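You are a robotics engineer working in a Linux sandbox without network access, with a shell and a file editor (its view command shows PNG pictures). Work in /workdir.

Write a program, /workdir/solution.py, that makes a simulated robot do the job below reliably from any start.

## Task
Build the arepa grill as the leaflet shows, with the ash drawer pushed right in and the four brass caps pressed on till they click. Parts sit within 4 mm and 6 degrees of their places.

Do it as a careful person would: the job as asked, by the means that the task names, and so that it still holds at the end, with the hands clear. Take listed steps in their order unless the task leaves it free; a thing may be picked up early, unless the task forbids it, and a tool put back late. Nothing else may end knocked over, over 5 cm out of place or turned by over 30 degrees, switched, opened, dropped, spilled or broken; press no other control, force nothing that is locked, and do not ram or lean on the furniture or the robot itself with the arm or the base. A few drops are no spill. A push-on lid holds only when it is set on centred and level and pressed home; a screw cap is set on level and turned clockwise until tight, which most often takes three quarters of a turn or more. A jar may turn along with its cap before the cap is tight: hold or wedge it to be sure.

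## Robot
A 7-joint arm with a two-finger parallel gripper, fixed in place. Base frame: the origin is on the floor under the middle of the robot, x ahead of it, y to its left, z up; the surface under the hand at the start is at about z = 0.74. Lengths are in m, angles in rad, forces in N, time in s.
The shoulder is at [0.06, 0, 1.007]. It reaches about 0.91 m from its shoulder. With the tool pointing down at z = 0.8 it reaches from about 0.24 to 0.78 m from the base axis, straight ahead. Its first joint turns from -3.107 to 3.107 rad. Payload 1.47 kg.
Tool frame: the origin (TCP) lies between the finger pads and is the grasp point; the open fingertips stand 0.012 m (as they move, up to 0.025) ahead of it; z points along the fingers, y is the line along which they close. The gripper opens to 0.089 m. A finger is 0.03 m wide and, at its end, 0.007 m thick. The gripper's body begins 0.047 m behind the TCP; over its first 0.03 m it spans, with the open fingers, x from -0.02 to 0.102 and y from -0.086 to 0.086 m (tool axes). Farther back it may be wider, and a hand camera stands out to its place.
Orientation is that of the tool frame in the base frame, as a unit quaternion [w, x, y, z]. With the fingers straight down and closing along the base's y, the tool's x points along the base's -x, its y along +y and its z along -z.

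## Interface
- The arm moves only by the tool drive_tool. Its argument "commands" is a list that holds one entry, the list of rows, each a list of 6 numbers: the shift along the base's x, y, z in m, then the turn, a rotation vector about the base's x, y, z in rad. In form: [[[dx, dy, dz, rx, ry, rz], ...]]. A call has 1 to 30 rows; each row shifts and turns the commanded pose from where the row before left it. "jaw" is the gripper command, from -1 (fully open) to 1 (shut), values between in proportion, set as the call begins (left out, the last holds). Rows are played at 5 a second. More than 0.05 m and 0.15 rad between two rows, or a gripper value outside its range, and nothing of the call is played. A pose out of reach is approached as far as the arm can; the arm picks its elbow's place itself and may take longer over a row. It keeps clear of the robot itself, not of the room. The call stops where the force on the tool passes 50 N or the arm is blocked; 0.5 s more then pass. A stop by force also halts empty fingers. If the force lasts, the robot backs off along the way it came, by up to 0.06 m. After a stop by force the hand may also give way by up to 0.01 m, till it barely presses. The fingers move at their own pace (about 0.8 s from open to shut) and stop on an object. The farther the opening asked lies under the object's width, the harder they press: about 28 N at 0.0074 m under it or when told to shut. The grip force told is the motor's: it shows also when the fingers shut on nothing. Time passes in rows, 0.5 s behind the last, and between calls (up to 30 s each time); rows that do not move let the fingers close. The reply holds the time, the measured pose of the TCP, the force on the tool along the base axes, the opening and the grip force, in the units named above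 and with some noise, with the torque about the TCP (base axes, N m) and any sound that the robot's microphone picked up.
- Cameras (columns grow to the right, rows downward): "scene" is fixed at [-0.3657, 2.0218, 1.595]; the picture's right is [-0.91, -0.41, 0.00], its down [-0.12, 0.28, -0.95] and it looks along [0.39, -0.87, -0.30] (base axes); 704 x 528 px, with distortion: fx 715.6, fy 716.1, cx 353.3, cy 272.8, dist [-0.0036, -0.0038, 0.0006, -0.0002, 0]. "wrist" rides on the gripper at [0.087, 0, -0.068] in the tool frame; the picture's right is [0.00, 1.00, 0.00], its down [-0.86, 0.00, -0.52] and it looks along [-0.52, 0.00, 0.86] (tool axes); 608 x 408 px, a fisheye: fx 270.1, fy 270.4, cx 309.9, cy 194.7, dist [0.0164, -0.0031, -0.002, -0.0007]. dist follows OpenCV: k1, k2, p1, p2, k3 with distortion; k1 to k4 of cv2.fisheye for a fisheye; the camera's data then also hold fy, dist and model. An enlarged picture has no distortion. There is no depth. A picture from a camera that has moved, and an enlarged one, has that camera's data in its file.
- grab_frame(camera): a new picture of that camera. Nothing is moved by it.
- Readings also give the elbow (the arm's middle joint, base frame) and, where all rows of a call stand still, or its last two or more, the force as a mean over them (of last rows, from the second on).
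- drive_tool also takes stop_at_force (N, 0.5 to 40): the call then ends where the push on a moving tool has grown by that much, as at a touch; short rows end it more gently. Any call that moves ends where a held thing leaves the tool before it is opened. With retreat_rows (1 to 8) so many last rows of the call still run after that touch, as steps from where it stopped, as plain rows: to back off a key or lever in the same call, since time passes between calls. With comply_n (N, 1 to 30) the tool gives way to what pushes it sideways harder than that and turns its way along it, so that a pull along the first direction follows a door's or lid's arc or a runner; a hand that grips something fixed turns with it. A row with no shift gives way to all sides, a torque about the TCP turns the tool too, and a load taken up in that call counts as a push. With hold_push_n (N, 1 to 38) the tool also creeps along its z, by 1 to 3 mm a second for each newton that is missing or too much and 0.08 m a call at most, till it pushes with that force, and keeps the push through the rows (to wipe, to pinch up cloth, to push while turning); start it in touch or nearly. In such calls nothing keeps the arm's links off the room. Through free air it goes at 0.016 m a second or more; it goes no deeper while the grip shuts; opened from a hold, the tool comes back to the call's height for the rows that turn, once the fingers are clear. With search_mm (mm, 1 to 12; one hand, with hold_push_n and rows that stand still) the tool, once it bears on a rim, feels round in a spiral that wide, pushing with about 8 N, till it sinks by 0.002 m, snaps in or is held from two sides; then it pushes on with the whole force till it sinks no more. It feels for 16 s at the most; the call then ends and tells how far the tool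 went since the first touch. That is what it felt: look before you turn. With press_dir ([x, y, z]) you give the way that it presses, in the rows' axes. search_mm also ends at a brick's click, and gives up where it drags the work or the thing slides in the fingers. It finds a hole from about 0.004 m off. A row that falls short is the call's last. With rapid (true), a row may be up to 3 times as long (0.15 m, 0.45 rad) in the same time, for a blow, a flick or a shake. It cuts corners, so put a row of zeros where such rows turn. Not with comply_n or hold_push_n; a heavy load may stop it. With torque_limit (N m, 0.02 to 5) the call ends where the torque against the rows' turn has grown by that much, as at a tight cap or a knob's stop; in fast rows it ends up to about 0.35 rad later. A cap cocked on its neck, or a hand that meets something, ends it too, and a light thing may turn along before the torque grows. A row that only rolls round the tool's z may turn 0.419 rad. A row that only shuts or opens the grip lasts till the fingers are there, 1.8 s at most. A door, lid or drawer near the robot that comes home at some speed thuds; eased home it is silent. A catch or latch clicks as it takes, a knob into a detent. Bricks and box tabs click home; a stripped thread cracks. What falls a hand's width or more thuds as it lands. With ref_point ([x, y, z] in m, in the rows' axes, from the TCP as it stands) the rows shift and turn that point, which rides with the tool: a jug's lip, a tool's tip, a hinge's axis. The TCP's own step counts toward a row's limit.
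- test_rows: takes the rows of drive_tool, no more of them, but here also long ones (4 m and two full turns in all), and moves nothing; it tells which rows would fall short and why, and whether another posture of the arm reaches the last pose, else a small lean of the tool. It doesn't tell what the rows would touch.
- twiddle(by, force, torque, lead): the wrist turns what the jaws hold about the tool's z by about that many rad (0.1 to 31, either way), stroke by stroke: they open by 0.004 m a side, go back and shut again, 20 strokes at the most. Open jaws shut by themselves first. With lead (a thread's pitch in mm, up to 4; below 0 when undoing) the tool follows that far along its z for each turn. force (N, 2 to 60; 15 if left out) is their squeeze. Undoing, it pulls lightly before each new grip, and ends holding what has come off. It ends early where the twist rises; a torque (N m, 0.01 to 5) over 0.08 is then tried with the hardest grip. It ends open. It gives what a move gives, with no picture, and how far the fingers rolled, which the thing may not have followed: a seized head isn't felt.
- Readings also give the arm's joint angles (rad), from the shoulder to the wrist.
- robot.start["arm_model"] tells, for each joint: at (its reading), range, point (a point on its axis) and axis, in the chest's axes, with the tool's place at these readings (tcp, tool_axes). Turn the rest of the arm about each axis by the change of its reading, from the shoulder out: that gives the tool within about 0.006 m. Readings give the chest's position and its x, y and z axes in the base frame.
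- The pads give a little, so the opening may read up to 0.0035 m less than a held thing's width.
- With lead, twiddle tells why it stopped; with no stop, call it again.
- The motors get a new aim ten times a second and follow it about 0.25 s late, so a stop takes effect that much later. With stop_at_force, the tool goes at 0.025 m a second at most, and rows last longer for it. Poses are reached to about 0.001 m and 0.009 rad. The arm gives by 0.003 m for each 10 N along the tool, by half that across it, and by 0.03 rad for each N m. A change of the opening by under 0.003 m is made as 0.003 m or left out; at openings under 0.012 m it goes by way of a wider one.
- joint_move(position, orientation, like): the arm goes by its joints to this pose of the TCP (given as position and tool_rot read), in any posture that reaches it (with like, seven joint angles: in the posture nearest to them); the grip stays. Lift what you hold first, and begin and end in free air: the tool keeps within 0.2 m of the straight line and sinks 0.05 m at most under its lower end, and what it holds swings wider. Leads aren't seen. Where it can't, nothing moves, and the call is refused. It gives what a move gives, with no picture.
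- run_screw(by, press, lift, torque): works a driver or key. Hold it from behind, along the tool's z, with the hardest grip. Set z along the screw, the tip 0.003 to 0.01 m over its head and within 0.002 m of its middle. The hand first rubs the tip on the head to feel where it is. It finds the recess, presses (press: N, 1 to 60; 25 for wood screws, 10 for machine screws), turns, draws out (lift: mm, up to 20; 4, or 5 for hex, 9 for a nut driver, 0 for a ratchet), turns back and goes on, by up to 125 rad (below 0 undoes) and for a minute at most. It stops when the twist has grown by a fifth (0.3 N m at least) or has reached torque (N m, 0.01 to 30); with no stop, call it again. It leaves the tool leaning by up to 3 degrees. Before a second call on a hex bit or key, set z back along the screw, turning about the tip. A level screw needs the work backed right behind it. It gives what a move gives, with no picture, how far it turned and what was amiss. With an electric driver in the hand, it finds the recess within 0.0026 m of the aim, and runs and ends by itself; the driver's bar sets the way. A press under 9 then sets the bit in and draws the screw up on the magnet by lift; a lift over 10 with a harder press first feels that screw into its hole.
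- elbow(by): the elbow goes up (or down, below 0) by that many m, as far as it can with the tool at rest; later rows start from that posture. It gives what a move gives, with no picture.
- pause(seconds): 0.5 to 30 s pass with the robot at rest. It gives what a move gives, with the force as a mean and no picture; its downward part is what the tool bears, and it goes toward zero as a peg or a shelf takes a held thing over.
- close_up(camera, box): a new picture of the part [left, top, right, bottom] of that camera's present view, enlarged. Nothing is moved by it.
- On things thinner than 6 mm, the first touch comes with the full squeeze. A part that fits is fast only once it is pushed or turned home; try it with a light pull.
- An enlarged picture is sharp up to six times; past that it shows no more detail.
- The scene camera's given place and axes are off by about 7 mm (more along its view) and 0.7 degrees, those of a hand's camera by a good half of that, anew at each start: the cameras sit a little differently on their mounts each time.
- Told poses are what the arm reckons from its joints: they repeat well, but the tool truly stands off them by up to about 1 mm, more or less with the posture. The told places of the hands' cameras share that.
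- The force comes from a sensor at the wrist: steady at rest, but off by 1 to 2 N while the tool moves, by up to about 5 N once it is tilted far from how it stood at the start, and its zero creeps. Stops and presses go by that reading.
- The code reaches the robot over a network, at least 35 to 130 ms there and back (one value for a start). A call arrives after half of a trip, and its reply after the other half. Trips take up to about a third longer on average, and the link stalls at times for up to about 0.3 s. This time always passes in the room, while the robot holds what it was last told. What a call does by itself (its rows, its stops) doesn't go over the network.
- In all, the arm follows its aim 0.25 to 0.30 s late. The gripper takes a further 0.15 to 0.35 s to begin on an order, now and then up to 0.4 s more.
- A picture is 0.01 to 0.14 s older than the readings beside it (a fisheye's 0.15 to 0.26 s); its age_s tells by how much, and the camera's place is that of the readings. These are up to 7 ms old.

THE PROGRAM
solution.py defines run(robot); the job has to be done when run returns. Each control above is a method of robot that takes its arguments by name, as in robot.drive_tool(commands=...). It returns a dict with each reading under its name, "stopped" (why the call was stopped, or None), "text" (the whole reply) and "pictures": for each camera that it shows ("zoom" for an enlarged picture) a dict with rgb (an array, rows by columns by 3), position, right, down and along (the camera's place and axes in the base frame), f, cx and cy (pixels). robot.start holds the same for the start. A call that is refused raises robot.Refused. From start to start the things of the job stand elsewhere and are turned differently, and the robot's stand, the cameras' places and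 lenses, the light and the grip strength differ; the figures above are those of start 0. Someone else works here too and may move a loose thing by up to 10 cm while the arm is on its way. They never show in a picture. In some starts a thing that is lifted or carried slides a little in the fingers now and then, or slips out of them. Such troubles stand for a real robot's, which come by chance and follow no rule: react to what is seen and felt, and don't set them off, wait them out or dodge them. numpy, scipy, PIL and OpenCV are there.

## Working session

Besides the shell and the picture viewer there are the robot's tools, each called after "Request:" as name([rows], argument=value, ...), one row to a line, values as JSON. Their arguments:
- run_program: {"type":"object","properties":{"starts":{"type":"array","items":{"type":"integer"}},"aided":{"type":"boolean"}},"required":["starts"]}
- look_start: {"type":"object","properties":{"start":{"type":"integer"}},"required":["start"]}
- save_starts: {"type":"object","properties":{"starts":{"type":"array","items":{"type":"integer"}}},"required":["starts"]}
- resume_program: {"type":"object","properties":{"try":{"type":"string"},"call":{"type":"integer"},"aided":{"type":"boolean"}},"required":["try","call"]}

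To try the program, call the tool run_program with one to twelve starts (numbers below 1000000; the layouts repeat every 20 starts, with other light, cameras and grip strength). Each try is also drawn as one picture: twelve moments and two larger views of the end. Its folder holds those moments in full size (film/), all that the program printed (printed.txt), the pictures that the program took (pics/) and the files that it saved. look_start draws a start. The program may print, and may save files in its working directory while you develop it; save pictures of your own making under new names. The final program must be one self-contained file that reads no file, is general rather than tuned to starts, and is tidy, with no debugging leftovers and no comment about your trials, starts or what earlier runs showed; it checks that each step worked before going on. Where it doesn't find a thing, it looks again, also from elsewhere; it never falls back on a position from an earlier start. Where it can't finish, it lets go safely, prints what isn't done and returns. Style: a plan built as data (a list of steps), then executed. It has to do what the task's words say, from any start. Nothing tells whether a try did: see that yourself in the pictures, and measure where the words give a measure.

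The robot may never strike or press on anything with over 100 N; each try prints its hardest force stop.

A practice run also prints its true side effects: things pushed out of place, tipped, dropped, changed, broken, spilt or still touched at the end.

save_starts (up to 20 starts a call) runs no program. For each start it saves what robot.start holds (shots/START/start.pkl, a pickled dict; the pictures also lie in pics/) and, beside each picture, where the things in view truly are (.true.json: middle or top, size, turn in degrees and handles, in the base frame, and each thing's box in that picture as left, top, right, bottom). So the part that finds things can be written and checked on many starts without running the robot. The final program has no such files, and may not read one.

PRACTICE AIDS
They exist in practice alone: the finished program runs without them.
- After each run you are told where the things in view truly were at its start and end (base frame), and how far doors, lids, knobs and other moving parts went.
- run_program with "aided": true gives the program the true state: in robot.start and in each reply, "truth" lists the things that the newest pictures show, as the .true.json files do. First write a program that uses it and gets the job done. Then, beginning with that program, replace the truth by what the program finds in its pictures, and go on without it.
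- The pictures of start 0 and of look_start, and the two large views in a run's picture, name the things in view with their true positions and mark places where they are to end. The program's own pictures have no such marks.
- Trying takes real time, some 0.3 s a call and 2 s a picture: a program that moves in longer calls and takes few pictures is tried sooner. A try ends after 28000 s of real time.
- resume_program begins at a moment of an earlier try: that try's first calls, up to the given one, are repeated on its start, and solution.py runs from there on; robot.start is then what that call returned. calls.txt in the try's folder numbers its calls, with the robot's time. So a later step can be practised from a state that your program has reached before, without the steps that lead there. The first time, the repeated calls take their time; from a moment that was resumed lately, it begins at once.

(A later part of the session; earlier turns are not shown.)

```bash
cd /workdir && sed -n 272,430p src/50_job.py
```

```text
    # ------------------------------------------------------------------------ taking and leaving

    def reach_in(self, tool):
        """Brings the open fingers from just behind a pose to it."""
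        self.arm.settle(tool @ BACK_OFF)
        if not self.arm.feel(tool, 8):
            self.arm.move(tool @ BACK_OFF, pace=0.4)
            raise Trouble("the fingers met something")

    def pinch(self, grip):
        self.arm.grip(0)
        if not 0.4 * grip.width < self.arm.opening or abs(self.arm.opening - grip.width) > 4 * MM:
            self.open_and_leave(grip)
            raise Trouble("the fingers did not close on the part")

    def open_and_leave(self, grip):
        self.arm.grip(min(max(grip.opening, self.arm.opening + 4 * MM), FULL_OPENING))
        self.arm.move(pulled_in(self.arm.aim @ BACK_OFF), pace=0.4)

    @property
    def held(self):
        return self.part if self.part and self.part.carrier is self.arm else None

    @property
    def lost_hold(self):
        return self.held is not None and self.arm.opening < 0.4 * self.held_by.width

    def take(self, part, grip):
        """Picks a part up. A grip that fails is less likely to be chosen again."""
        arm, carrier = self.arm, part.carrier
        self.part, self.held_by, self.taken_from, self.taken_off = part, grip, part.pose, carrier
        part.failed_grips[id(grip)] += 2
        self.travel(self.standpoint(part, part.pose @ grip.entry @ BACK_OFF), grip.opening)
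        if not self.sight_part(part):
            if carrier:
                self.locate(carrier)
            self.astray = apart(self.taken_from, part.pose)[0] < 4 * MM
            raise Trouble(f"the {part.name} was not where it had been")
        self.taken_from, self.astray = part.pose, carrier is None
        self.reach_in(part.pose @ grip.entry)
        if grip.entry is not grip.pose:
            arm.feel(arm.aim @ shift(z=2 * MM), 4, stride=1 * MM)
        self.pinch(grip)
        part.carrier, part.local, part.least_support = arm, inv(grip.entry), SEEN
        arm.sounds, self.astray = "", False
        dangles = part.name == "side panel" and grip.width > 4 * MM and tilt_of(part.pose) > 10 * DEG
        if not arm.feel(shift(z=0.12 if dangles else KINDS[part.name].lift) @ arm.aim, 30) and not self.lost_hold:
            arm.feel(self.holding(self.taken_from), 10)
            self.let_go(carrier)
            raise Trouble(f"the {part.name} did not come free")
        part.failed_grips[id(grip)] -= 2
        self.check_grip()
        if dangles:
            self.sight_swing()

    def sight_swing(self):
        """Sees how far a side panel has swung down on the tooth by which it is held."""
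        part = self.held
        view = self.arm.look_at(apply(part.pose, [0, 0, NOTCH_FLOOR * MM]) + box(0.1, 0.1, (-0.1, 0)))
        starts = [part.pose @ swung(angle * DEG) for angle in range(-120, 121, 10)]
        fits = [fit(part.shape, start, [view], HINGED, pivot=shift(z=NOTCH_FLOOR * MM))
                for start in starts if start[2, 2] > part.pose[2, 2] - 0.01]
        part.pose = max(fits, key=lambda found: found.support).pose
        self.check_hold(view)

    def present_grip(self):
        return [self.held_by._replace(pose=inv(self.held.local), entry=inv(self.held.local))]

    def let_go(self, carrier=None):
        self.held.hand_over(carrier)
        self.open_and_leave(self.held_by)

    def check_grip(self):
        if self.lost_hold:
            raise Trouble(f"the {self.held.name} slipped out of the fingers")

    def holding(self, pose):
        """The tool's pose that gives the held part this pose."""
        return pose @ inv(self.held.local)

    def check_hold(self, view):
        """Sees how the part sits in the fingers. A tall one may have slid a good way down."""
        part, last, best = self.held, self.held.pose, (0.0, self.held.pose)
        plumb = inv(last) @ hand(self.arm.pose[:3, 3], heading(self.arm.pose))
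        for sag in (0, 12, 22) if part.name in ("post", *PANELS) else (0,):
            if best[0] < PLAINLY_SEEN:
                part.pose = shift(z=-sag * MM) @ last
                support = self.sight(part, view, IN_HAND[:1] * [1, 1, 3, 1, 1, 1] if sag else IN_HAND, pivot=plumb)
                best = (support, part.pose) if support > best[0] + (0.14 if sag else 0) else best
        support, part.pose = best
        if not support:
            raise Trouble(f"the {part.name} is not seen in the fingers")

    def put_down(self, pose, carrier=None):
        """Lowers the held part into its packing, or else to a pose or till it bears on something, and lets go."""
        self.travel(self.holding(shift(z=40 * MM) @ pose))
        if carrier:
            self.check_hold(self.close_up(self.held))
            self.arm.settle(self.holding(shift(z=25 * MM) @ pose))
        self.arm.feel(self.holding(shift(z=-4 * MM) @ pose), 4)
        self.check_grip()
        if carrier and self.held.pose[2, 3] > pose[2, 3] + 8 * MM:
            raise Trouble(f"the {self.held.name} did not go into the {carrier.name}")
        self.let_go(carrier)

    def square_up(self):
        """Stands a panel that is held by its faces on the bench, lets it settle between the fingers, and grips it anew."""
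        arm, scene, part, grip = self.arm, self.scene, self.held, self.held_by
        part.local, others = inv(grip.pose), scene.solids(without=[part])
        for spot in free_spots(scene, part, np.eye(4), working_area([self.base.pose])[1]):
            tool = self.holding(spot)
            if handy(tool) and usable(scene, grip.opening, tool, others, 0.18):
                arm.move(self.raised(arm.aim, 0.26), pace=0.5)
                self.travel(shift(z=0.18) @ tool)
                arm.move(shift(z=60 * MM) @ tool, pace=0.5)
                arm.feel(shift(z=-4 * MM) @ tool, 4)
                arm.grip(9 * MM)
                arm.feel(tool, 4)
                arm.grip(0)
                self.check_grip()
                return arm.move(shift(z=30 * MM) @ tool, pace=0.3)

    def shift_part(self, part, move):
        """Moves a part to a spot on the bench, and sees how it has come to lie."""
        turned_over, self.seat = part.name in PANELS or part.pose[2, :3] @ move.release[2, :3] < np.cos(30 * DEG), None
        self.take(part, move.grip)
        self.put_down(move.release, self.scene.named("rack")[0] if racked(part, move.spot) else None)
        part.pose = move.spot
        if turned_over or not self.inspect(part):
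            self.astray = True
            self.recover()

    def shove(self, part):
        """Moves a part that cannot be gripped to where there is more room, and sees how it has come to lie."""
        arm, (start, way) = self.arm, next(shoves(self.scene, part), (None, None))
        self.scene.caution = max(self.scene.caution - 1 / 3, 0)
        if start is None:
            raise Trouble(f"there is no grip for the {part.name}")
        self.part, self.taken_from, self.seat, self.astray = part, part.pose, None, True
        self.travel(start @ BACK_OFF, 0.0)
        self.reach_in(start)
        if lies_flat(part):
            arm.feel(shift(z=-14 * MM) @ start, 4, stride=1.5 * MM)
            arm.feel(shift(z=-4.5 * MM) @ arm.aim, 20)
        arm.feel(shift(*way) @ arm.aim, 15 if lies_flat(part) else 8)
        part.pose = shift(*arm.pose[:2, 3] - start[:2, 3]) @ part.pose
        arm.move(shift(*-3 * MM * unit(way)) @ arm.aim @ BACK_OFF, pace=0.4)
        self.recover()
        moved = np.linalg.norm(part.middle() - apply(self.taken_from, part.shape.middle))
        part.failed_shoves = [] if moved > 8 * MM else [*part.failed_shoves, way]

    def resting_place(self, part):
        """Where to let go of a held part: where it lay, or, if it does not stand by itself there, in a free spot."""
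        if not self.taken_off and part.name not in PANELS:
            return self.taken_from
        spots = free_spots(self.scene, part, RESTS[part.name][-1], working_area([self.base.pose])[1])
        moves = moves_to(self.scene, part, part.pose, spots, self.present_grip())
        return next((move.release for move in moves), self.taken_from)
```

```bash
cd /workdir && sed -n 1,270p src/45_scene.py
```

```text
# ------------------------------------------------------------------------------- what is known

class Thing:
    """A part or a fixture. Its pose is kept relative to what carries it, if anything does."""

    def __init__(self, name, pose, carrier=None):
        self.name, self.shape, self.carrier = name, SHAPES[name], carrier
        self.pose, self.failed_grips, self.failed_shoves, self.least_support = pose, Counter(), [], SEEN

    @property
    def pose(self):
        return self.local if self.carrier is None else self.carrier.pose @ self.local

    @pose.setter
    def pose(self, pose):
        self.local = pose if self.carrier is None else inv(self.carrier.pose) @ pose

    def hand_over(self, carrier):
        pose, self.carrier = self.pose, carrier
        self.pose = pose

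    def corners(self):
        return apply(self.pose, self.shape.corners)

    def middle(self):
        return apply(self.pose, self.shape.middle)


class Scene:
    """The things of the job, the bench's top, and the clutter. The more caution (up to one), the wider a
    berth the hand gives them."""

    def __init__(self, height):
        self.height, self.things, self.caution = height, [], 1.0
        self.to_edge = self.to_clutter = np.ones(GRID.shape[:2])

    def named(self, *names):
        return [thing for thing in self.things if thing.name in names]

    def group(self, thing):
        """A thing and all that it carries."""
        return [other for other in self.things if thing in (other, other.carrier)]

    def group_shape(self, thing):
        return loaded_shape(thing.name, [(other.name, other.local) for other in self.things if other.carrier is thing])

    def solids(self, without=()):
        return [(thing.shape, thing.pose) for thing in self.things if thing not in without]

    def cover(self, things):
        return np.any([np.zeros(GRID.shape[:2], bool)] + [footprint(t.shape, t.pose) for t in things], axis=0)

    def clutter_heights(self):
        return np.clip(0.08 - 2 * self.to_clutter, 0.08, 0.22)

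    def relief(self, without):
        """How high above the bench things stand in each cell."""
        heights = np.where(self.to_clutter < 0, self.clutter_heights(), 0).astype(np.float32)
        for shape, pose in self.solids(without):
            for solid in (apply(pose, solid) for solid in shape.solids):
                under = filled(heights.shape, cell_of(solid))
                heights[under] = np.maximum(heights[under], solid[:, 2].max() - self.height)
        return heights

    def gaps(self, points, solids):
        """About how far each point is from the solids and the bench."""
        gaps = points[:, 2] - self.height
        for shape, pose in solids:
            local = apply(inv(pose), points)
            near = np.flatnonzero(shape.beside(local, 20 * MM))
            gaps[near] = np.minimum(gaps[near], shape.distance(local[near]))
        return gaps

    def room(self, tool, opening, solids):
        """How much room the hand has to spare among the solids, the clutter and the bench."""
        points, needed = arm_points(tool, opening)
        aside = values_at(self.to_clutter, points) - (30 * self.caution - 20) * MM
        over = points[:, 2] - self.height - values_at(self.clutter_heights(), points)
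        return (np.minimum(self.gaps(points, solids), np.maximum(aside, over)) - needed * (0.3 + 0.7 * self.caution)).min()


# ---------------------------------------------------------------------------------------- grips

# pose: the tool's pose in the part. entry: the same as the fingers go in and out.
Grip = namedtuple("Grip", "cost pose entry width opening")
QUARTERS, HALVES, TWELFTHS = range(0, 360, 90), (0, 180), range(0, 360, 30)


def grips(point, yaws, width, opening, leans=(0,), cost=0.0):
    """Grips with the fingertips at a point of a part; millimetres and degrees."""
    poses = [(lean, hand(np.array(point) * MM, yaw * DEG, lean * DEG) @ shift(z=-fingertip(width * MM)))
             for yaw in yaws for lean in leans]
    return [Grip(cost + abs(lean) / 30, pose, pose, width * MM, opening * MM) for lean, pose in poses]


def lying_grips(rest, points, yaws, turns, depths, width, steepest=55):
    """Grips that reach so deep past points of a part that lies in a rest, shifted aside to clear the ground.
    The first points and depths are the best."""
    found, leans = [], [lean * DEG for lean in (0, 20, -20, 35, -35, 45, -45, 55, -55) if abs(lean) <= steepest]
    for point, depth, yaw, lean in itertools.product(points, depths, yaws, leans):
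        tip = hand(apply(rest, np.multiply(point, MM)), yaw * DEG, lean) @ shift(z=depth * MM)
        lacking = 15 * MM * abs(np.sin(lean)) + 1.2 * MM - tip[2, 3]
        pose = inv(rest) @ tip @ shift(x=lacking / np.sin(lean) if lacking > 0 else 0, z=-fingertip(width * MM))
        cost = 5 + abs(lean) + points.index(point) / 3 + 2 * depths.index(depth)
        for turned, spare in itertools.product([turn(z=angle * DEG) @ pose for angle in turns], (20, 9)):
            found.append(Grip(cost - spare / 10, turned, turned, width * MM, (width + spare) * MM))
    return found


def face_grips(offsets=(0,), leans=(0, 25, 45), cost=0.0):
    """Grips on the faces of a panel, at places along its top. Those that lean along it reach a little farther."""
    found = []
    for offset, yaw, lean in itertools.product(offsets, HALVES, leans):
        x, depth = offset + 25 * np.sin(lean * DEG) * np.cos(yaw * DEG), np.interp(abs(lean), [0, 25, 45], [32, 24, 15])
        found += grips((x, 0, PANEL_TOP - depth), [yaw], 3, 26, [lean], cost + abs(offset) / 40)
    return found


def edge_grips(half_length):
    """Grips on the faces of a panel that reach over its ends or its foot."""
    edges = [(shift(x * MM, 0, z * MM) @ turn(y=angle * DEG) @ shift(z=-(PANEL_TOP - 8) * MM), offsets)
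             for x, z, angle, offsets in ((half_length, 47, 90, (0, 25, -25)), (-half_length, 47, -90, (0, 25, -25)),
                                          (0, 0, 180, (0, 45, -45)))]
    return [grip._replace(pose=edge @ grip.pose, entry=edge @ grip.pose)
            for edge, offsets in edges for grip in face_grips(offsets, (0, 25, -25), 8)]


def corner_grips(point, slopes, width, opening):
    """Grips that close along a panel, with a corner of the pads at a point (or its twin across the panel), and
    the fingers at so many degrees to the panel's face."""
    poses = [turn(z=side * DEG) @ shift(*np.multiply(point, MM)) @ turn(x=-slope * DEG)
             @ hand((0, 15 * MM * np.sign(89 - slope), fingertip(width * MM)), yaw * DEG)
             for slope, side, yaw in itertools.product(slopes, HALVES, (90, 270))]
    return [Grip(7 + number / 8 + abs(point[0]) / 20, pose, pose, width * MM, opening * MM) for number, pose in enumerate(poses)]


def swung(angle):
    """A side panel's turn about the line of its teeth."""
    return shift(z=(NOTCH_FLOOR + 4) * MM) @ turn(x=angle) @ shift(z=-(NOTCH_FLOOR + 4) * MM)


def dangling_grips():
    """Grips on a tooth of a side panel that lies flat. The panel swings down as it is lifted."""
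    return [grip._replace(pose=swung(-np.sign(grip.pose[1, 2]) * (np.arccos(-grip.pose[2, 2]) - 20 * DEG)) @ grip.pose)
            for x in (0, 30, -30, 60, -60) for grip in corner_grips((x, -0.6, NOTCH_FLOOR + 1.7), (90, 110), 19, 23)]


def ledge_grips():
    """Grips that carry an end panel which lies flat by the ledge that is uppermost."""
    faces = [turn(z=side * DEG) @ shift(0, 2.7 * MM, (LEDGE_TOP - 1.5) * MM) @ turn(x=-90 * DEG) for side in HALVES]
    upright = [grip for x, lean in itertools.product((0, 22, -22), (0, 20, -20, 35, -35, 48, -48))
               for grip in grips((x, 0, 15 * abs(np.sin(lean * DEG))), HALVES, 3, 20, [lean], 6 + abs(x) / 20)]
    upright += grips((0, 0, 0), (90, 270), 80, 88.8, cost=7)
    return [grip._replace(pose=face @ grip.pose, entry=face @ grip.pose) for face in faces for grip in upright]


def ledge_end_grips():
    """Grips on both ends of an end panel's ledge. They do to take it up from lying flat and to stand it upright."""
    return corner_grips((0, 2.7, LEDGE_TOP - 1.5), (45, 37, 55), 80, 88.8)


def tooth_grips():
    """Grips on the middle tooth of a side panel. They can lean across the panel, and so reach farthest."""
    return [grip for lean in (15, 25, 35)
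            for grip in grips((0, 0, NOTCH_FLOOR + 1 + 1.5 * np.tan(lean * DEG)), (90, 270), 19, 23, [lean], 1.5)]


def wall_grips():
    """Grips on the drawer's walls; they do to carry it, but not to slide it in."""
    walls = [((0, DRAWER_BACK - 1.3), 0, 1.0), ((0, DRAWER_FRONT + 1.3), 0, 1.0), ((73.5, 14), 90, 0.8), ((-73.5, 14), 90, 0.8)]
    found = []
    for (middle, along, length), side, lean, offset in itertools.product(walls, (0, 180), (0, 20, 35, 48), (0, 20, 42)):
        yaw = (along + side) * DEG
        x, y = np.array(middle) + (12 - offset * length) * np.array([np.cos(yaw), np.sin(yaw)])
        found += grips((x, y, 4.5 + 15 * np.sin(lean * DEG)), [along + side], 2.6, 26, [lean], 0.5 + offset / 25)
    return found


@lru_cache(maxsize=None)
def rib_grips(sense):
    """Grips on the ribs of the base. A pinch does to slide it (sense 0) but not to turn it; for that the
    fingers stay apart, and bear on the rib from either side like a spanner."""
    found = []
    for middle, along, width in (((0, STOP_Y), 0, 5), ((RAIL_X, 0), 90, 7.2), ((-RAIL_X, 0), 90, 7.2)):
        for yaw, offset in itertools.product((along, along + 180), [0] if sense else range(-40, 41, 20)):
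            point = apply(flat(*middle, PLATE_TOP + 2, along * DEG), [offset, 0, 0])
            if sense:
                bearing_on, loose = grips(point, (yaw + 62 * sense, yaw + 48 * sense), 70, 70)
                found.append(bearing_on._replace(entry=loose.pose))
            else:
                found += grips(point, [yaw], width, 26)
    return found


# grips: those with which the part can be put in its place. turns: the yaws that leave it looking the
# same. mouth: how far above its seat it meets the grill. play: how far above its seat it may be let
# go. lift: how far it is drawn out of its packing.
Kind = namedtuple("Kind", "grips turns mouth play lift")
KINDS = {
    "post": Kind(grips((0, 0, 78), QUARTERS, 22, 42)
                 + lying_grips(RESTS["post"][0], [(0, 0, z) for z in (72, 95, 52, 35)], HALVES, QUARTERS, (7, -1.5), 22),
                 QUARTERS, 20 * MM, 9 * MM, 25 * MM),
    "side panel": Kind(face_grips() + tooth_grips() + face_grips((0, 35, -35, 68, -68), (0, 25, -25), 5) + dangling_grips(),
                       HALVES, 95 * MM, 22 * MM, 25 * MM),
    "end panel": Kind(face_grips() + face_grips((0, 30, -30), (0, 25, -25), 5) + ledge_end_grips(),
                      HALVES, 95 * MM, 22 * MM, 25 * MM),
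    "drawer": Kind(grips((0, KNOB_Y - 5, 7.5), [-90], 30, 50, (-18,)), [0], 10 * MM, 25 * MM, 10 * MM),
    "grate": Kind(grips((0, 0, 22), (90, 270), 11.4, 40, (0, 20)), HALVES, 67 * MM, 12 * MM, 10 * MM),
    "bar": Kind(grips((0, 0, -4.5), (90, 270), 9.8, 18, (0, 18))
                + lying_grips(RESTS["bar"][0], [(0, y, 0) for y in (0, 25, -25, 45, -45)], [90], HALVES, [4.5], 9.8, 35),
                HALVES, 10 * MM, 5.5 * MM, 15 * MM),
    "cap": Kind(grips((0, 0, 3), TWELFTHS, 28, 48), TWELFTHS, 8 * MM, 6.5 * MM, 10 * MM),
}
CARRYING_GRIPS = {name: kind.grips for name, kind in KINDS.items()} | {
    "side panel": face_grips((0, 35, -35, 68, -68), (0, 25, -25)) + edge_grips(99.5),
    "end panel": face_grips((0, 30, -30), (0, 25, -25)) + edge_grips(64.5) + ledge_grips() + ledge_end_grips(),
    "drawer": KINDS["drawer"].grips + wall_grips(),
    "cap": (KINDS["cap"].grips + lying_grips(RESTS["cap"][0], [(0, 0, 9)], [0], TWELFTHS, [3.5], 28, 35)
            + [grip for rest in RESTS["cap"][1:] for grip in lying_grips(rest, [(0, 0, 6)], HALVES, TWELFTHS, [4.5], 28)])}
MOST_ASKEW = {name: (62 if name in PANELS else 28) * DEG for name in KINDS}
BACK_OFF = shift(z=-58 * MM)


def usable(scene, opening, tool, solids, rise):
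    """Whether the hand can come to a pose, work there, and rise from it."""
    return (all(within_reach(pose) for pose in (tool, tool @ BACK_OFF, shift(z=rise) @ tool))
            and all(scene.room(tool @ shift(z=-back * MM), opening, solids) > 0 for back in (0, 28, 58)))


def can_take(scene, part, grip, pose):
    """Whether a grip can be used to lift a part that is so posed, or holds it already."""
    if isinstance(part.carrier, Arm):
        return True
    tool, solids = pose @ grip.entry, [*scene.solids(without=[part]), (part.shape, pose)]
    return handy(tool, askew=MOST_ASKEW[part.name]) and usable(scene, grip.opening, tool, solids, KINDS[part.name].lift)


def choose_grip(scene, part, choices, goals, start=None, bend=WELL_BENT):
    """The best grip that serves where the part is and, with the wrist so much bent, at one of the goals; and that goal."""
    start, askew, others = part.pose if start is None else start, MOST_ASKEW[part.name], scene.solids(without=[part])
    taking = start @ np.reshape([grip.entry for grip in choices], (-1, 1, 4, 4))
    leaving = np.array(goals) @ np.reshape([grip.pose for grip in choices], (-1, 1, 4, 4))
    strain = 3 * np.maximum(25 * DEG - np.minimum(wrist_bend(taking), wrist_bend(leaving)), 0)

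    def cost(pair):
        grip, rolls = choices[pair[0]], abs(wrist_roll(taking[pair[0], 0])) + abs(wrist_roll(leaving[tuple(pair)]))
        return grip.cost + 0.3 * rolls + strain[tuple(pair)] + 100 * goals[pair[1]][2, 3] + part.failed_grips[id(grip)]

    @lru_cache(maxsize=None)
    def lifts(number):
        return can_take(scene, part, choices[number], start)

    for i, j in sorted(np.argwhere(handy(taking, askew=askew) & handy(leaving, bend, askew)), key=cost):
        if lifts(i) and usable(scene, choices[i].opening, leaving[i, j], others, KINDS[part.name].mouth + 20 * MM):
            return choices[i], goals[j]
    return None


# ------------------------------------------------------------------------- room on the bench

COARSE = GRID[::2, ::2]


def lattice(x, y, spacing=12):
    """Points that fill a rectangle, given as for box()."""
    (x0, y0, _), (x1, y1, _) = box(x, y, 0)[[0, -1]]
    xs, ys = (np.linspace(a, b, int((b - a) / spacing) + 2) for a, b in ((x0, x1), (y0, y1)))
    return MM * np.array([(x, y, 0) for x in xs for y in ys])
```

```bash
cd /workdir && sed -n 270,520p src/45_scene.py
```

```text
def least_under(field, points, yaws):
    """For each yaw and each coarse cell: the field's least value under the points, laid there."""
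    field, result = field[::2, ::2].astype(np.float32), []
    for yaw in yaws:
        cells = np.rint(apply(turn(z=yaw), points)[:, :2] / (2 * CELL)).astype(int)
        kernel = np.zeros([2 * np.abs(cells).max() + 1] * 2, np.uint8)
        kernel[tuple((cells + len(kernel) // 2).T)] = 1
        result.append(cv2.erode(field, kernel))
    return np.array(result)


def free_spots(scene, part, rest, kept_free):
    """Poses in which a part can lie in a rest on the bench with room round it, the nearest first."""
    others = [thing for thing in scene.things if thing is not part]
    field = np.minimum.reduce([distance_from(scene.cover(others)), distance_from(kept_free) + 15 * MM,
                               scene.to_clutter - 15 * MM, scene.to_edge + 10 * MM])
    size = apply(rest, part.shape.corners).max(axis=0) / MM
    yaws = yaw_of(part.pose @ inv(rest)) + np.array([0] if abs(size[0] - size[1]) < 1 else TWELFTHS) * DEG
    room = least_under(field, lattice(*size[:2]), yaws)[:, ::4, ::4]
    places = COARSE[::4, ::4]
    out = np.linalg.norm(places - SHOULDER[:2], axis=2)
    cost = (np.linalg.norm(places - part.middle()[:2], axis=2) + 0.05 * np.abs(wrap(yaws - yaws[0]))[:, None, None]
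            + 10 * np.maximum(45 * MM - room, 0) + 3 * np.maximum(out - 0.58, 0))
    spots = np.argwhere((room > 10 * MM) & (out > 0.28) & (out < 0.78))
    spots = spots[np.argsort(cost[tuple(spots.T)])[:400]]
    return [flat(*places[i, j], scene.height, yaws[k]) @ rest for k, i, j in spots]


def empty_slots(scene, part):
    """The poses in which a panel can be stood in the rack."""
    slots = [scene.named("rack")[0].pose @ place for name, place in PACKED["rack"] if name == part.name and name in PANELS]
    return [slot for slot in slots if all(apart(slot, other.pose)[0] > 30 * MM for other in scene.named(*PANELS) if other is not part)]


def racked(part, spot):
    return part.name in PANELS and tilt_of(spot) < 10 * DEG


Move = namedtuple("Move", "grip release spot")


def releases(part, spot):
    """The poses in which a part can be let go so that it comes to lie in a spot: in it or just over it,
    or, if it is a panel that is to lie flat, raised about one of its edges."""
    poses = [shift(z=drop * MM) @ spot for drop in ([0] if part.name in PANELS else [0, 6, 12])]
    if part.name in PANELS and not racked(part, spot):
        end, angle = part.shape.corners[:, 0].max(), 65 * DEG
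        edges = (shift(), turn(x=-angle)), (shift(z=PANEL_TOP * MM), turn(x=angle)), (shift(end), turn(z=-angle)), (shift(-end), turn(z=angle))
        poses += [spot @ edge @ raising @ inv(edge) for edge, raising in edges]
    return [pose @ turn(z=angle * DEG) for pose in poses for angle in KINDS[part.name].turns]


def moves_to(scene, part, start, spots, choices=None):
    """The moves by which a part can be taken from a pose to each of the spots."""
    choices = [grip for grip in choices or CARRYING_GRIPS[part.name] if can_take(scene, part, grip, start)]
    for spot in spots if choices else ():
        choice = choose_grip(scene, part, choices, releases(part, spot), start, STRAINED if racked(part, spot) else WELL_BENT)
        if choice:
            yield Move(*choice, spot)


def first_move(scene, part, kept_free, suits):
    """The first of the moves that bring a part to lie handily in a free spot that suits; or None."""
    spots = [free_spots(scene, part, rest, kept_free) for rest in RESTS[part.name]]
    good, slots = list(itertools.islice(filter(suits, spots[0]), 120)), list(filter(suits, empty_slots(scene, part)))
    for move in moves_to(scene, part, part.pose, good + slots):
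        return move
    staging, elsewhere = (moves_to(scene, part, part.pose, some[::5]) for some in spots), None
    for move in itertools.chain(*(itertools.islice(moves, 80 // len(spots) ** 2) for moves in staging)):
        if any(moves_to(scene, part, move.spot, good[::5] + slots)):
            return move
        elsewhere = elsewhere or apart(move.spot, part.pose)[0] > 20 * MM and move
    return elsewhere


def lies_flat(part):
    return part.name in PANELS and abs(part.pose[2, 1]) > np.cos(25 * DEG)


def pushing_poses(part, skin, yaw):
    """Where the shut fingers can begin to move a part toward a yaw: on top of a panel that lies flat, else behind the part."""
    middle, low = part.middle(), skin[:, 2].min()
    if lies_flat(part):
        places = [apply(part.pose, part.shape.middle + (x * MM, 0, z * MM)) + (0, 0, 5 * MM)
                  for x in (0, 25, -25, 50, -50) for z in (5, 30, -33)]
    else:
        along = flat(*middle[:2], 0, yaw)
        places = [apply(along, [apply(inv(along), skin)[:, 0].min() - 22 * MM, 0, z]) for z in (low + 3 * MM, middle[2])]
    return [hand(place + (0, 0, 15 * MM * np.sin(lean * DEG)), yaw + side * DEG, lean * DEG) @ shift(z=-fingertip(0))
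            for place, lean, side in itertools.product(places, (0, 25, 45), QUARTERS)]


def shoves(scene, part):
    """The poses between which the shut fingers can move a part out of a tight place: first to where it can
    be gripped, and to the roomiest place first."""
    others, skin = scene.solids(without=[part]), apply(part.pose, part.shape.skin(part.shape.radius / 12))
    room = distance_from(scene.relief([part]) > skin[:, 2].min() - scene.height + 10 * MM)
    room = np.minimum.reduce([room, scene.to_edge - 40 * MM, scene.to_clutter - 50 * MM])
    tightest, options = min(scene.gaps(skin + (0, 0, 4 * MM), others).min(), 0) - 1 * MM, []
    for yaw in np.arange(0, 360, 15) * DEG:
        ahead = turn(z=yaw)[:3, 0]
        if any(ahead @ unit(failed) > np.cos(25 * DEG) for failed in part.failed_shoves):
            continue
        for step in range(1, 17):
            way = 10 * MM * step * ahead
            cluttered = values_at(scene.to_clutter, skin + way).min() < min(values_at(scene.to_clutter, skin).min(), 0)
            if cluttered or scene.gaps(skin + way + (0, 0, 4 * MM), others).min() < tightest:
                break
            if step % 2 == 0:
                options.append((step * MM - np.minimum(values_at(room, skin + way), 60 * MM).mean(), yaw, way))

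    @lru_cache(maxsize=None)
    def starts(yaw):
        return [tool for tool in pushing_poses(part, skin, yaw) if handy(tool) and usable(scene, 0, tool, scene.solids(), 0)]

    for choosy, (_, yaw, way) in itertools.product((True, False), sorted(options, key=lambda option: option[0])):
        grips_there = (grip for grip in (*KINDS[part.name].grips, *CARRYING_GRIPS[part.name])
                       if can_take(scene, part, grip, shift(*way) @ part.pose))
        if starts(yaw) and (not choosy or any(grips_there)):
            way = way + (0 if lies_flat(part) else 12 * MM) * unit(way)
            for tool in starts(yaw):
                if all(usable(scene, 0, shift(*done * way) @ tool, others, 0) for done in np.linspace(0.15, 1, 7)):
                    yield tool, way


def over_bare_bench(scene, start, end, without):
    """The corners of a way between two places that leads as little as may be over other things or near the edge."""
    places = GRID[::6, ::6]
    out = np.linalg.norm(places - SHOULDER[:2], axis=2)
    clear = np.minimum(distance_from(scene.relief(without) > 20 * MM), scene.to_edge - 50 * MM)[::6, ::6]
    toll = (1 + 6 * np.clip(1 - clear / 0.05, 0, 2) + 30 * ((out < 0.27) | (out > 0.74))).ravel()
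    one, other = cKDTree(places.reshape(-1, 2)).query_pairs(14 * CELL, output_type="ndarray").T
    places = places.reshape(-1, 2)
    lengths = np.linalg.norm(places[one] - places[other], axis=1) * (toll[one] + toll[other])
    first, last = (np.linalg.norm(places - place[:2], axis=1).argmin() for place in (start, end))
    graph = sparse.csr_matrix((lengths, (one, other)), shape=(len(places),) * 2)
    path, onward = [first], csgraph.dijkstra(graph, directed=False, indices=last, return_predecessors=True)[1]
    while onward[path[-1]] >= 0:
        path.append(onward[path[-1]])
    return cv2.approxPolyDP(places[path].astype(np.float32), 15 * MM, False)[:, 0]


BASE_AREA = lattice(125, 90)
FEET = box(SOCKET_X, SOCKET_Y, 0) * MM
LANE_AREA = lattice(78, (-245, -90))
DRAWER_SEAT = part_pose(0, STOP_Y - 2.5 - DRAWER_BACK, PLATE_TOP)
DRAWER_RUN = 145 * MM


def workable(base, spare=0):
    """Whether the arm reaches all of the grill, and can slide the drawer in, with the base so posed."""
    knob = base @ DRAWER_SEAT @ KINDS["drawer"].grips[0].pose
    entry = base @ shift(y=-DRAWER_RUN, z=0.06) @ DRAWER_SEAT @ KINDS["drawer"].grips[0].pose
    corners = apply(base, box(SOCKET_X, SOCKET_Y, (240, 240))[::2] * MM)
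    return (max(abs(wrist_roll(knob)), abs(wrist_roll(entry))) < (160 - 10 * spare) * DEG
            and 0.17 + 0.02 * spare < stretch(entry) < 0.6
            and all(stretch(hand(corner, 0)) < 0.62 - 0.02 * spare for corner in corners))


SENSES = (None, 0, 1, -1)


def shortest_ways(allowed, toll, start):
    """The cost of the way from start to each allowed (yaw, x, y) cell, and the node before each node.

    Each cell has a node for each of the SENSES: let go, being slid, being turned left, or right."""
    count = len(toll)
    nodes, cells = np.full(allowed.shape, -1, np.int32), np.arange(count, dtype=np.int32)
    nodes[allowed] = cells
    ends = np.tile(cells[:, None], (len(SENSES), 1, 10))
    lengths = np.full(ends.shape, 0.1)
    for layer, sense in list(enumerate(SENSES))[1:]:
        ends[0, :, layer] += layer * count
        for link, move in enumerate(itertools.product([sense], (-1, 0, 1), (-1, 0, 1))):
            end = np.roll(nodes, np.negative(move), axis=(0, 1, 2))[allowed]
            end = np.where(end < 0, cells, end)
            ends[layer, :, link] = layer * count + end
            lengths[layer, :, link] = np.linalg.norm(np.multiply(move, (8, 5, 5))) * MM * toll[end]
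    graph = sparse.csr_matrix((lengths.ravel(), ends.ravel(), np.arange(0, ends.size + 1, 10, dtype=np.int32)))
    way, before = csgraph.dijkstra(graph, indices=nodes[start], return_predecessors=True)
    return way[:count], before


def base_route(scene, reluctance):
    """The legs, each a sense and a list of poses, by which the base is brought to where it can be built
    up with the drawer's lane free.

    The route keeps off what is fixed, and keeps the feet on the bench. Caps and the grate are gone round where that is cheap. The base
    stays where it is unless another place is better by the reluctance."""
    base = scene.named("base")[0]
    about = [thing for thing in scene.things if thing not in scene.group(base)]
    yaws = yaw_of(base.pose) + np.arange(0, 360, 5) * DEG
    fixed = scene.cover([thing for thing in about if thing.name not in ("cap", "grate")])
    fixed = np.minimum(distance_from(fixed), scene.to_clutter - 10 * MM)
    grate = distance_from(scene.cover([thing for thing in about if thing.name == "grate"]))
    room, inland = least_under(fixed, BASE_AREA, yaws), least_under(scene.to_edge, FEET, yaws)
    start = (0, *np.rint((base.pose[:2, 3] - COARSE[0, 0]) / (2 * CELL)).astype(int))
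    allowed = ((room > min(room[start], 3 * MM) - 3 * MM) & (inland > min(inland[start], 20 * MM) - 6 * MM)
               & (np.linalg.norm(COARSE - base.pose[:2, 3], axis=2) < 0.22))
    k, i, j = np.nonzero(allowed)
    places, angles = COARSE[i, j] - COARSE[start[1:]] + base.pose[:2, 3], yaws[k]

    def lack(field, area, wanted):
        return np.clip(1 - least_under(field, area, yaws)[allowed] / wanted, 0, 1) ** 2

    def caps_near(area, wanted):
        count = 0
        for cap in (thing for thing in about if thing.name == "cap"):
            local = ((cap.pose[:2, 3] - places) @ [1, 1j]) * np.exp(-1j * angles)
            local = np.column_stack([local.real, local.imag])
            gap = np.linalg.norm(local - np.clip(local, area[0, :2], area[-1, :2]), axis=1)
            count = count + np.clip((wanted - gap) / (12 * MM) + 1, 0, 1)
        return count

    toll = (1 + 25 * np.clip(1 - room[allowed] / 0.02, 0, 1.5) ** 2 + 6 * caps_near(BASE_AREA, 0.022)
            + 8 * lack(grate, BASE_AREA, 0.02) + 40 * lack(scene.to_edge, FEET, 0.045))
    way, before = shortest_ways(allowed, toll, start)
    unfit = (6 * lack(fixed, BASE_AREA, 0.025) + 12 * lack(fixed, LANE_AREA, 0.025)
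             + 8 * lack(scene.to_clutter, BASE_AREA, 0.04) + 6 * lack(scene.to_edge, BASE_AREA, 0.015)
             + 0.5 * (caps_near(BASE_AREA, 0.056) + caps_near(LANE_AREA, 0.022))
             + lack(grate, BASE_AREA, 0.02) + lack(grate, LANE_AREA, 0.02) + reluctance * (way > 0))
    goals = np.flatnonzero((np.abs(wrap(angles + 90 * DEG)) < 70 * DEG) & np.isfinite(way))
    for node in goals[np.argsort((way + unfit)[goals])]:
        if workable(flat(*places[node], scene.height, angles[node]), spare=way[node] > 0):
            path, legs = [node], []
            while before[path[0]] >= 0:
                path.insert(0, before[path[0]])
            for sense, leg in itertools.groupby(path, lambda node: SENSES[node // len(way)]):
                cells = np.array(list(leg)) % len(way)
                steps = np.pad(np.column_stack([places[cells], np.unwrap(angles[cells])]), ((2, 2), (0, 0)), mode="edge")
                steps = ndimage.gaussian_filter1d(steps, 1.2, axis=0)
                legs.append((sense, [flat(x, y, scene.height, yaw) for x, y, yaw in steps]))
            return legs[1::2]
    raise Trouble("there is no room to build the grill")


def working_area(route):
    """The cells that the base sweeps along some poses, and those that the hand needs round the last."""
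    def area(pose, points):
        return filled(GRID.shape[:2], cell_of(apply(pose, points)))

    swept = grown(np.any([area(pose, BASE_AREA) for pose in route], axis=0) | area(route[-1], LANE_AREA), 12 * MM)
    return swept, grown(area(route[-1], BASE_AREA), 40 * MM)
```

```bash
cd /workdir && cat src/40_arm.py; cat dev/v.py; cat dev/o.sh dev/p.sh dev/q.sh
```

```text
# ------------------------------------------------------------------------------------------ arm

FULL_OPENING = 0.0888
SHOULDER = np.array([0.06, 0.0, 1.007])
CAMERA_SLANT = 31 * DEG
WELL_BENT, STRAINED = 12 * DEG, -15 * DEG
STILL = np.zeros(6)


class Trouble(Exception):
    """A step did not go as it should."""


class OutOfReach(Trouble):
    """The arm could not follow, as when a joint is at its end."""


def hand(point, yaw, lean=0.0):
    """A tool pose, fingers down. The camera is on the side that yaw points to; lean swings the
    fingers toward that side."""
    return flat(*point, yaw) @ turn(x=np.pi) @ turn(y=lean)


def heading(tool):
    """The yaw of a tool pose."""
    return np.arctan2(tool[0, 1], -tool[1, 1])


def bearing(pose):
    """The direction from the shoulder to a pose, seen from above."""
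    return np.arctan2(pose[1, 3], pose[0, 3] - SHOULDER[0])


def wrist_roll(tool):
    """About how far the last joint is turned in this pose."""
    return wrap(bearing(tool @ shift(z=-0.2)) - heading(tool))


def stretch(tool):
    """How far the wrist is from the shoulder in this pose."""
    axis = tool[:3, 2]
    out = tool[:3, 3] - 0.247 * axis - SHOULDER
    return np.hypot(np.linalg.norm(np.cross(out, axis)) - 0.076, out @ axis)


def wrist_of(tools):
    """About where the wrist is in these poses, seen from the shoulder."""
    axis, place = tools[..., :3, 2], tools[..., :3, 3] - SHOULDER
    out = place * [1, 1, 0]
    return place - 0.247 * axis - 0.076 * unit(out - (out * axis).sum(axis=-1, keepdims=True) * axis)


def wrist_bend(tools):
    """About how far the tool points down from the forearm in these poses. Near zero the wrist locks."""
    axis, wrist = tools[..., :3, 2], wrist_of(tools)
    span = np.linalg.norm(wrist, axis=-1)
    forearm = np.arcsin(wrist[..., 2] / span) - np.arccos(np.minimum((span ** 2 + 0.0347) / (0.7024 * span), 1))
    return forearm - 12.7 * DEG - np.arctan2(axis[..., 2], (axis * unit(wrist * [1, 1, 0])).sum(axis=-1))


WRIST = lathe((20, -46), (38, -33), (50, 0), sides=16) * MM


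def arm_points(tool, opening):
    """Points on the hand and under the wrist, and how much room each one needs."""
    points, needed = hand_points(round(opening, 3))
    return np.vstack([apply(tool, points), SHOULDER + wrist_of(tool) + WRIST]), np.r_[needed, np.full(len(WRIST), 8 * MM)]


def handy(tools, bend=WELL_BENT, askew=28 * DEG):
    """Whether tool poses lean little enough, have the fingers about level with each other, and leave the wrist bent."""
    return (tools[..., 2, 2] < -np.cos(62 * DEG)) & (np.abs(tools[..., 2, 1]) < np.sin(askew)) & (wrist_bend(tools) > bend)


def within_reach(tool):
    return 0.14 < stretch(tool) < 0.638 and abs(wrist_roll(tool)) < 163 * DEG


def pulled_in(tool):
    """The pose, shifted level toward the arm's base, or away from it, as far as the reach demands."""
    for _ in range(100):
        if 0.16 < stretch(tool) < 0.638:
            break
        tool = shift(*np.sign(0.4 - stretch(tool)) * 4 * MM * unit(tool[:2, 3] - SHOULDER[:2])) @ tool
    return tool


class Arm:
    """The robot's controls in terms of poses."""

    def __init__(self, robot):
        self.robot, self.sounds, self.cramped = robot, "", False
        self.read(robot.start)
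        self.aim = self.pose
        self.mount_error = np.eye(4)
        self.wide = View(robot.start["pictures"]["wrist"], [], self.mount_error)
        self.mount = inv(self.pose) @ self.wide.told

    def read(self, reply):
        self.pose = shift(*reply["position"])
        self.pose[:3, :3] = Rotation.from_quat(np.roll(reply["tool_rot"], -1)).as_matrix()
        self.opening = reply["grip_width"]
        self.force, self.torque = np.array(reply.get("mean force", reply["wrist_force"])), reply["wrist_torque"]
        self.twisted, self.roll = abs(reply["joint angles"][2]) > 35 * DEG, reply["joint angles"][-1]
        self.elbow, self.stopped, self.text = np.array(reply["elbow"]), reply["stopped"], reply["text"]
        self.sounds += reply.get("heard", "")

    def drive(self, rows, **options):
        """Plays the rows; tells whether all of them were played."""
        for first in range(0, len(rows), 30):
            some = rows[first:first + 30]
            self.read(self.robot.drive_tool(commands=[[list(map(float, row)) for row in some]], **options))
            if self.stopped or "out of reach" in self.text:
                self.aim = self.pose
                if self.stopped:
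                    return False
                self.cramped = True
                raise OutOfReach("a pose is out of reach")
            for row in some:
                self.aim = stepped(self.aim, row)
        return True

    def rows_through(self, goals, pace):
        """Rows that lead through the poses, each leg eased in and out, within the wrist's roll."""
        rows, start, roll = [], self.aim, self.roll
        for goal in goals:
            swing = wrap(heading(goal) - heading(start))
            roll += wrap(wrist_roll(goal) - wrist_roll(start) + swing) - swing
            if abs(roll) > 185 * DEG:
                swing, roll = swing + np.sign(roll) * 2 * np.pi, wrap(roll)
            rest = step_between(start, stepped(goal, np.r_[0, 0, 0, 0, 0, -swing]))
            count = int(max(np.linalg.norm(rest[:3]) / 0.048, (abs(swing) + np.linalg.norm(rest[3:])) / 0.145) / pace) + 1
            shares = np.r_[0.5, np.ones(count - 1), 0.5] if count > 1 else np.ones(1)
            last = start
            for done in np.cumsum(shares) / shares.sum():
                here = stepped(stepped(start, rest * done), np.r_[0, 0, 0, 0, 0, swing * done])
                rows.append(step_between(last, here))
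                last = here
            start = goal
        return rows

    def poses_through(self, goals, pace):
        return list(itertools.accumulate(self.rows_through(goals, pace), stepped, initial=self.aim))

    def move(self, *goals, pace=1.0, opening=None):
        """Goes through free air and comes to rest."""
        options = {} if opening is None else {"jaw": 1 - 2 * opening / FULL_OPENING}
        if not self.drive(self.rows_through(goals, pace) + [STILL, STILL], **options):
            raise Trouble("the arm was stopped on its way")
        self.aim = self.pose

    def settle(self, goal):
        """Goes through free air to a pose near by, and corrects what is left over."""
        for _ in range(3):
            distance, angle = apart(self.pose, goal)
            if distance < 0.6 * MM and angle < 0.5 * DEG:
                break
            self.move(goal, pace=0.5)

    def feel(self, goal, force, stride=5 * MM, **options):
        """Goes straight and slowly toward a pose till the push has grown by force; tells whether
        it got there."""
        step = step_between(self.aim, goal)
        count = int(max(np.linalg.norm(step[:3]) / stride, np.linalg.norm(step[3:]) / 0.05)) + 1
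        return self.drive([step / count] * count, stop_at_force=force, **options)

    def grip(self, opening):
        self.drive([STILL], jaw=1 - 2 * opening / FULL_OPENING)

    def lift_elbow(self):
        """Brings the elbow back to the top, if it has swung out sideways."""
        out = turn(z=bearing(self.pose @ shift(z=-0.25)))
        if abs((self.elbow - SHOULDER) @ out[:3, 1]) > 0.08:
            self.read(self.robot.elbow(by=0.3))
            self.aim = self.pose

    def unfold(self, goal):
        """Goes to a pose with the elbow straight up, whatever the posture was."""
        like = [float(bearing(goal)), 0, 0, 1.5, 0, 1.5, float(wrist_roll(goal))]
        orientation = np.roll(Rotation.from_matrix(goal[:3, :3]).as_quat(), 1)
        with suppress(self.robot.Refused):
            self.read(self.robot.joint_move(position=goal[:3, 3].tolist(), orientation=orientation.tolist(), like=like))
        self.aim, self.cramped = self.pose, False

    def view(self, picture):
        return View(picture, [(finger_shape(round(self.opening, 3)), self.pose)], self.mount_error)

    def look(self):
        """The hand camera's whole picture."""
        self.wide = self.view(self.robot.grab_frame(camera="wrist")["pictures"]["wrist"])
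        self.mount = inv(self.pose) @ self.wide.told
        return self.wide

    def look_at(self, points, margin=8):
        """An enlarged picture that holds the points."""
        size = np.array(self.wide.rgb.shape[1::-1])
        pixels = self.wide.lens(apply(inv(self.pose @ self.mount @ self.mount_error), points))
        pixels = np.clip(pixels, self.wide.centre - 190, self.wide.centre + 190)
        middle = (pixels.min(axis=0) + pixels.max(axis=0)) / 2
        half = np.maximum(np.ptp(pixels, axis=0) / 2 + margin, 45)
        frame = np.r_[np.maximum(middle - half, 0), np.minimum(middle + half, size)]
        return self.view(self.robot.close_up(camera="wrist", box=[int(v) for v in frame])["pictures"]["zoom"])
# python dev/v.py RUNDIR n n n -> overlays of recorded fits
exec(open('/workdir/dev/tools.py').read())
def rec(run,n):
    d=pickle.load(open(f'/workdir/runs/{run}/s{int(n):03d}.pkl','rb'))
    if d['rgb'].ndim<3: d['rgb']=cv2.imdecode(d['rgb'],1)
    v=View(dict(rgb=d['rgb'],f=d['focal'][0],fy=d['focal'][1],cx=d['centre'][0],cy=d['centre'][1],position=d['told'][:3,3],right=d['told'][:3,0],down=d['told'][:3,1],along=d['told'][:3,2]),[(finger_shape(round(d['opening'],3)),d['tool'])],np.eye(4))
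    v.fisheye=d['fisheye']; v.pose=d['pose']; d['view']=v
    d['shape']=loaded_shape(d['name'],[(n,p) for n,p in d['group'] if n!=d['name']]); d['solids']=[(SHAPES[n],p) for n,p in d['others']]
    return d
if __name__=='__main__':
    ims=[]; run=None
    for a in sys.argv[1:]:
        if '_' in a: run=a; continue
        d=rec(run,a); im=draw(d['view'],[(d['shape'],d['after'])],d['solids'],k=1.0 if len(sys.argv)>5 else 1.3)
        cv2.putText(im,f"{run} {a} {d['name']}",(5,15),0,.5,(255,255,0),1); ims.append(im)
    sheet(ims,min(3,len(ims)))
#!/bin/sh
# dev/o.sh RUN -> troubles per start
for d in /workdir/runs/$1_*; do echo "${d##*start}: $(grep -h "^[a-zA-Z]\|HARNESS" $d/printed.txt | sed 's/^Not done: \([^,]*\).*/NOT DONE \1/; s/ of [0-9]//; s/  HARNESS drop \([a-z]*\).*/H-\1/' | grep -v "harness drop" | uniq -c | sed 's/^ *1 //; s/^ *\([0-9]*\) /\1x /' | tr '\n' ';' | cut -c1-420) unfolds $(grep -c '^  unfold' $d/printed.txt)"; done
#!/bin/sh
# dev/p.sh RUN_START 'from pattern' nlines
f=/workdir/runs/$1*/printed.txt; n=$(grep -n -m1 "$2" $f | cut -d: -f1); tail -n +$n $f | grep -v SOUND | head -${3:-30} | sed 's/  */ /g; s/ cpu[0-9]* real.*//' | cut -c1-${4:-170}
#!/bin/sh
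# dev/q.sh RUN_START [from line pattern] [n] -> condensed recovery story
f=/workdir/runs/$1*/printed.txt; n=$(grep -n -m1 "${2:-HARNESS}" $f | cut -d: -f1)
tail -n +$n $f | grep -v "SOUND\|^  s[0-9]\|views 3\|^  elbow\|unfold\|harness drop\|vs truth\|^ *END\|^    c[0-9]* t.*touch" | sed 's/  */ /g; s/ cpu[0-9]* real.*//; s/ |.*//; s/HUNT.*\(c[0-9]*\) t.*/H\1/; s/views [0-9]*://; s/\(side\|end\) panel/P/g; s/ stretch.*//; s/ caution.*//; s/\.[0-9]\([] ]\)/\1/g' | head -${3:-40} | tr '\n' ';' | cut -c1-${4:-2600}; echo
```

```bash
cd /workdir && dev/o.sh 024; grep -n "end panel" runs/024_start171/printed.txt | head -40 | cut -c1-200
```

```text
160: post 4: the arm was stopped on its way; unfolds 6
161:  unfolds 4
162:  unfolds 5
163:  unfolds 5
164:  unfolds 4
165: base: the fingers did not close on the part; unfolds 5
166:  unfolds 4
167:  unfolds 4
168: post 1: the post is not seen in the fingers;post 1: the post is not seen in its place;side panel 1: the arm was stopped on its way;3x side panel 1: the fingers did not close on the part;side panel 1: the side panel slipped out of the fingers;side panel 1: the fingers did not close on the part;NOT DONE side panel 1; unfolds 5
169: finding the parts: not all the caps were found;cap 2: the fingers met something; unfolds 5
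170: 2x base: the arm was stopped on its way; unfolds 8
171: end panel 1: the end panel did not go down;end panel 1: the end panel slipped out of the fingers;4x end panel 1: the end panel was not found;NOT DONE end panel 1; unfolds 8
107:== end panel 1 of 2 c248 t467 cpu41 real682 rss297
108:  take end panel [531.3 315.3 750.0] cost 0.0 lean 0 w 3 stretch 0.497 roll -56
109:  s63 c250 end panel sup 0.84/203 d[0.1 1.6 0.1][1.6 -0.2 0.0]
110:  s64 c257 end panel (held) sup 0.55>0.55>0.59>0.48/88 d[-0.1 0.1 -0.0][-0.2 0.0 0.8]
111:  s65 c257 end panel (held) sup 0.57/86 d[0.0 0.1 -9.1][-0.1 0.1 0.8]
112:  s66 c257 end panel (held) sup 0.70/72 d[-0.2 0.1 2.3][-2.5 -0.1 0.6]
115:end panel 1 of 2: the end panel did not go down
121:end panel 1 of 2: the end panel slipped out of the fingers
122:  HUNT end panel c268 t508 from [390 -30 788]
135:end panel 1 of 2: the end panel was not found
136:  HUNT end panel c341 t690 from [390 -30 788]
154:end panel 1 of 2: the end panel was not found
155:  HUNT end panel c429 t904 from [390 -30 788]
169:end panel 1 of 2: the end panel was not found
170:  HUNT end panel c503 t1083 from [390 -30 788]
186:end panel 1 of 2: the end panel was not found
187:Not done: end panel 1 of 2, end panel 2 of 2, clearing the drawer's lane, drawer 1 of 1, grate 1 of 1, bar 1 of 6, bar 2 of 6, bar 3 of 6, bar 4 of 6, bar 5 of 6, bar 6 of 6, cap 1 of 4, cap 2 of 
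```

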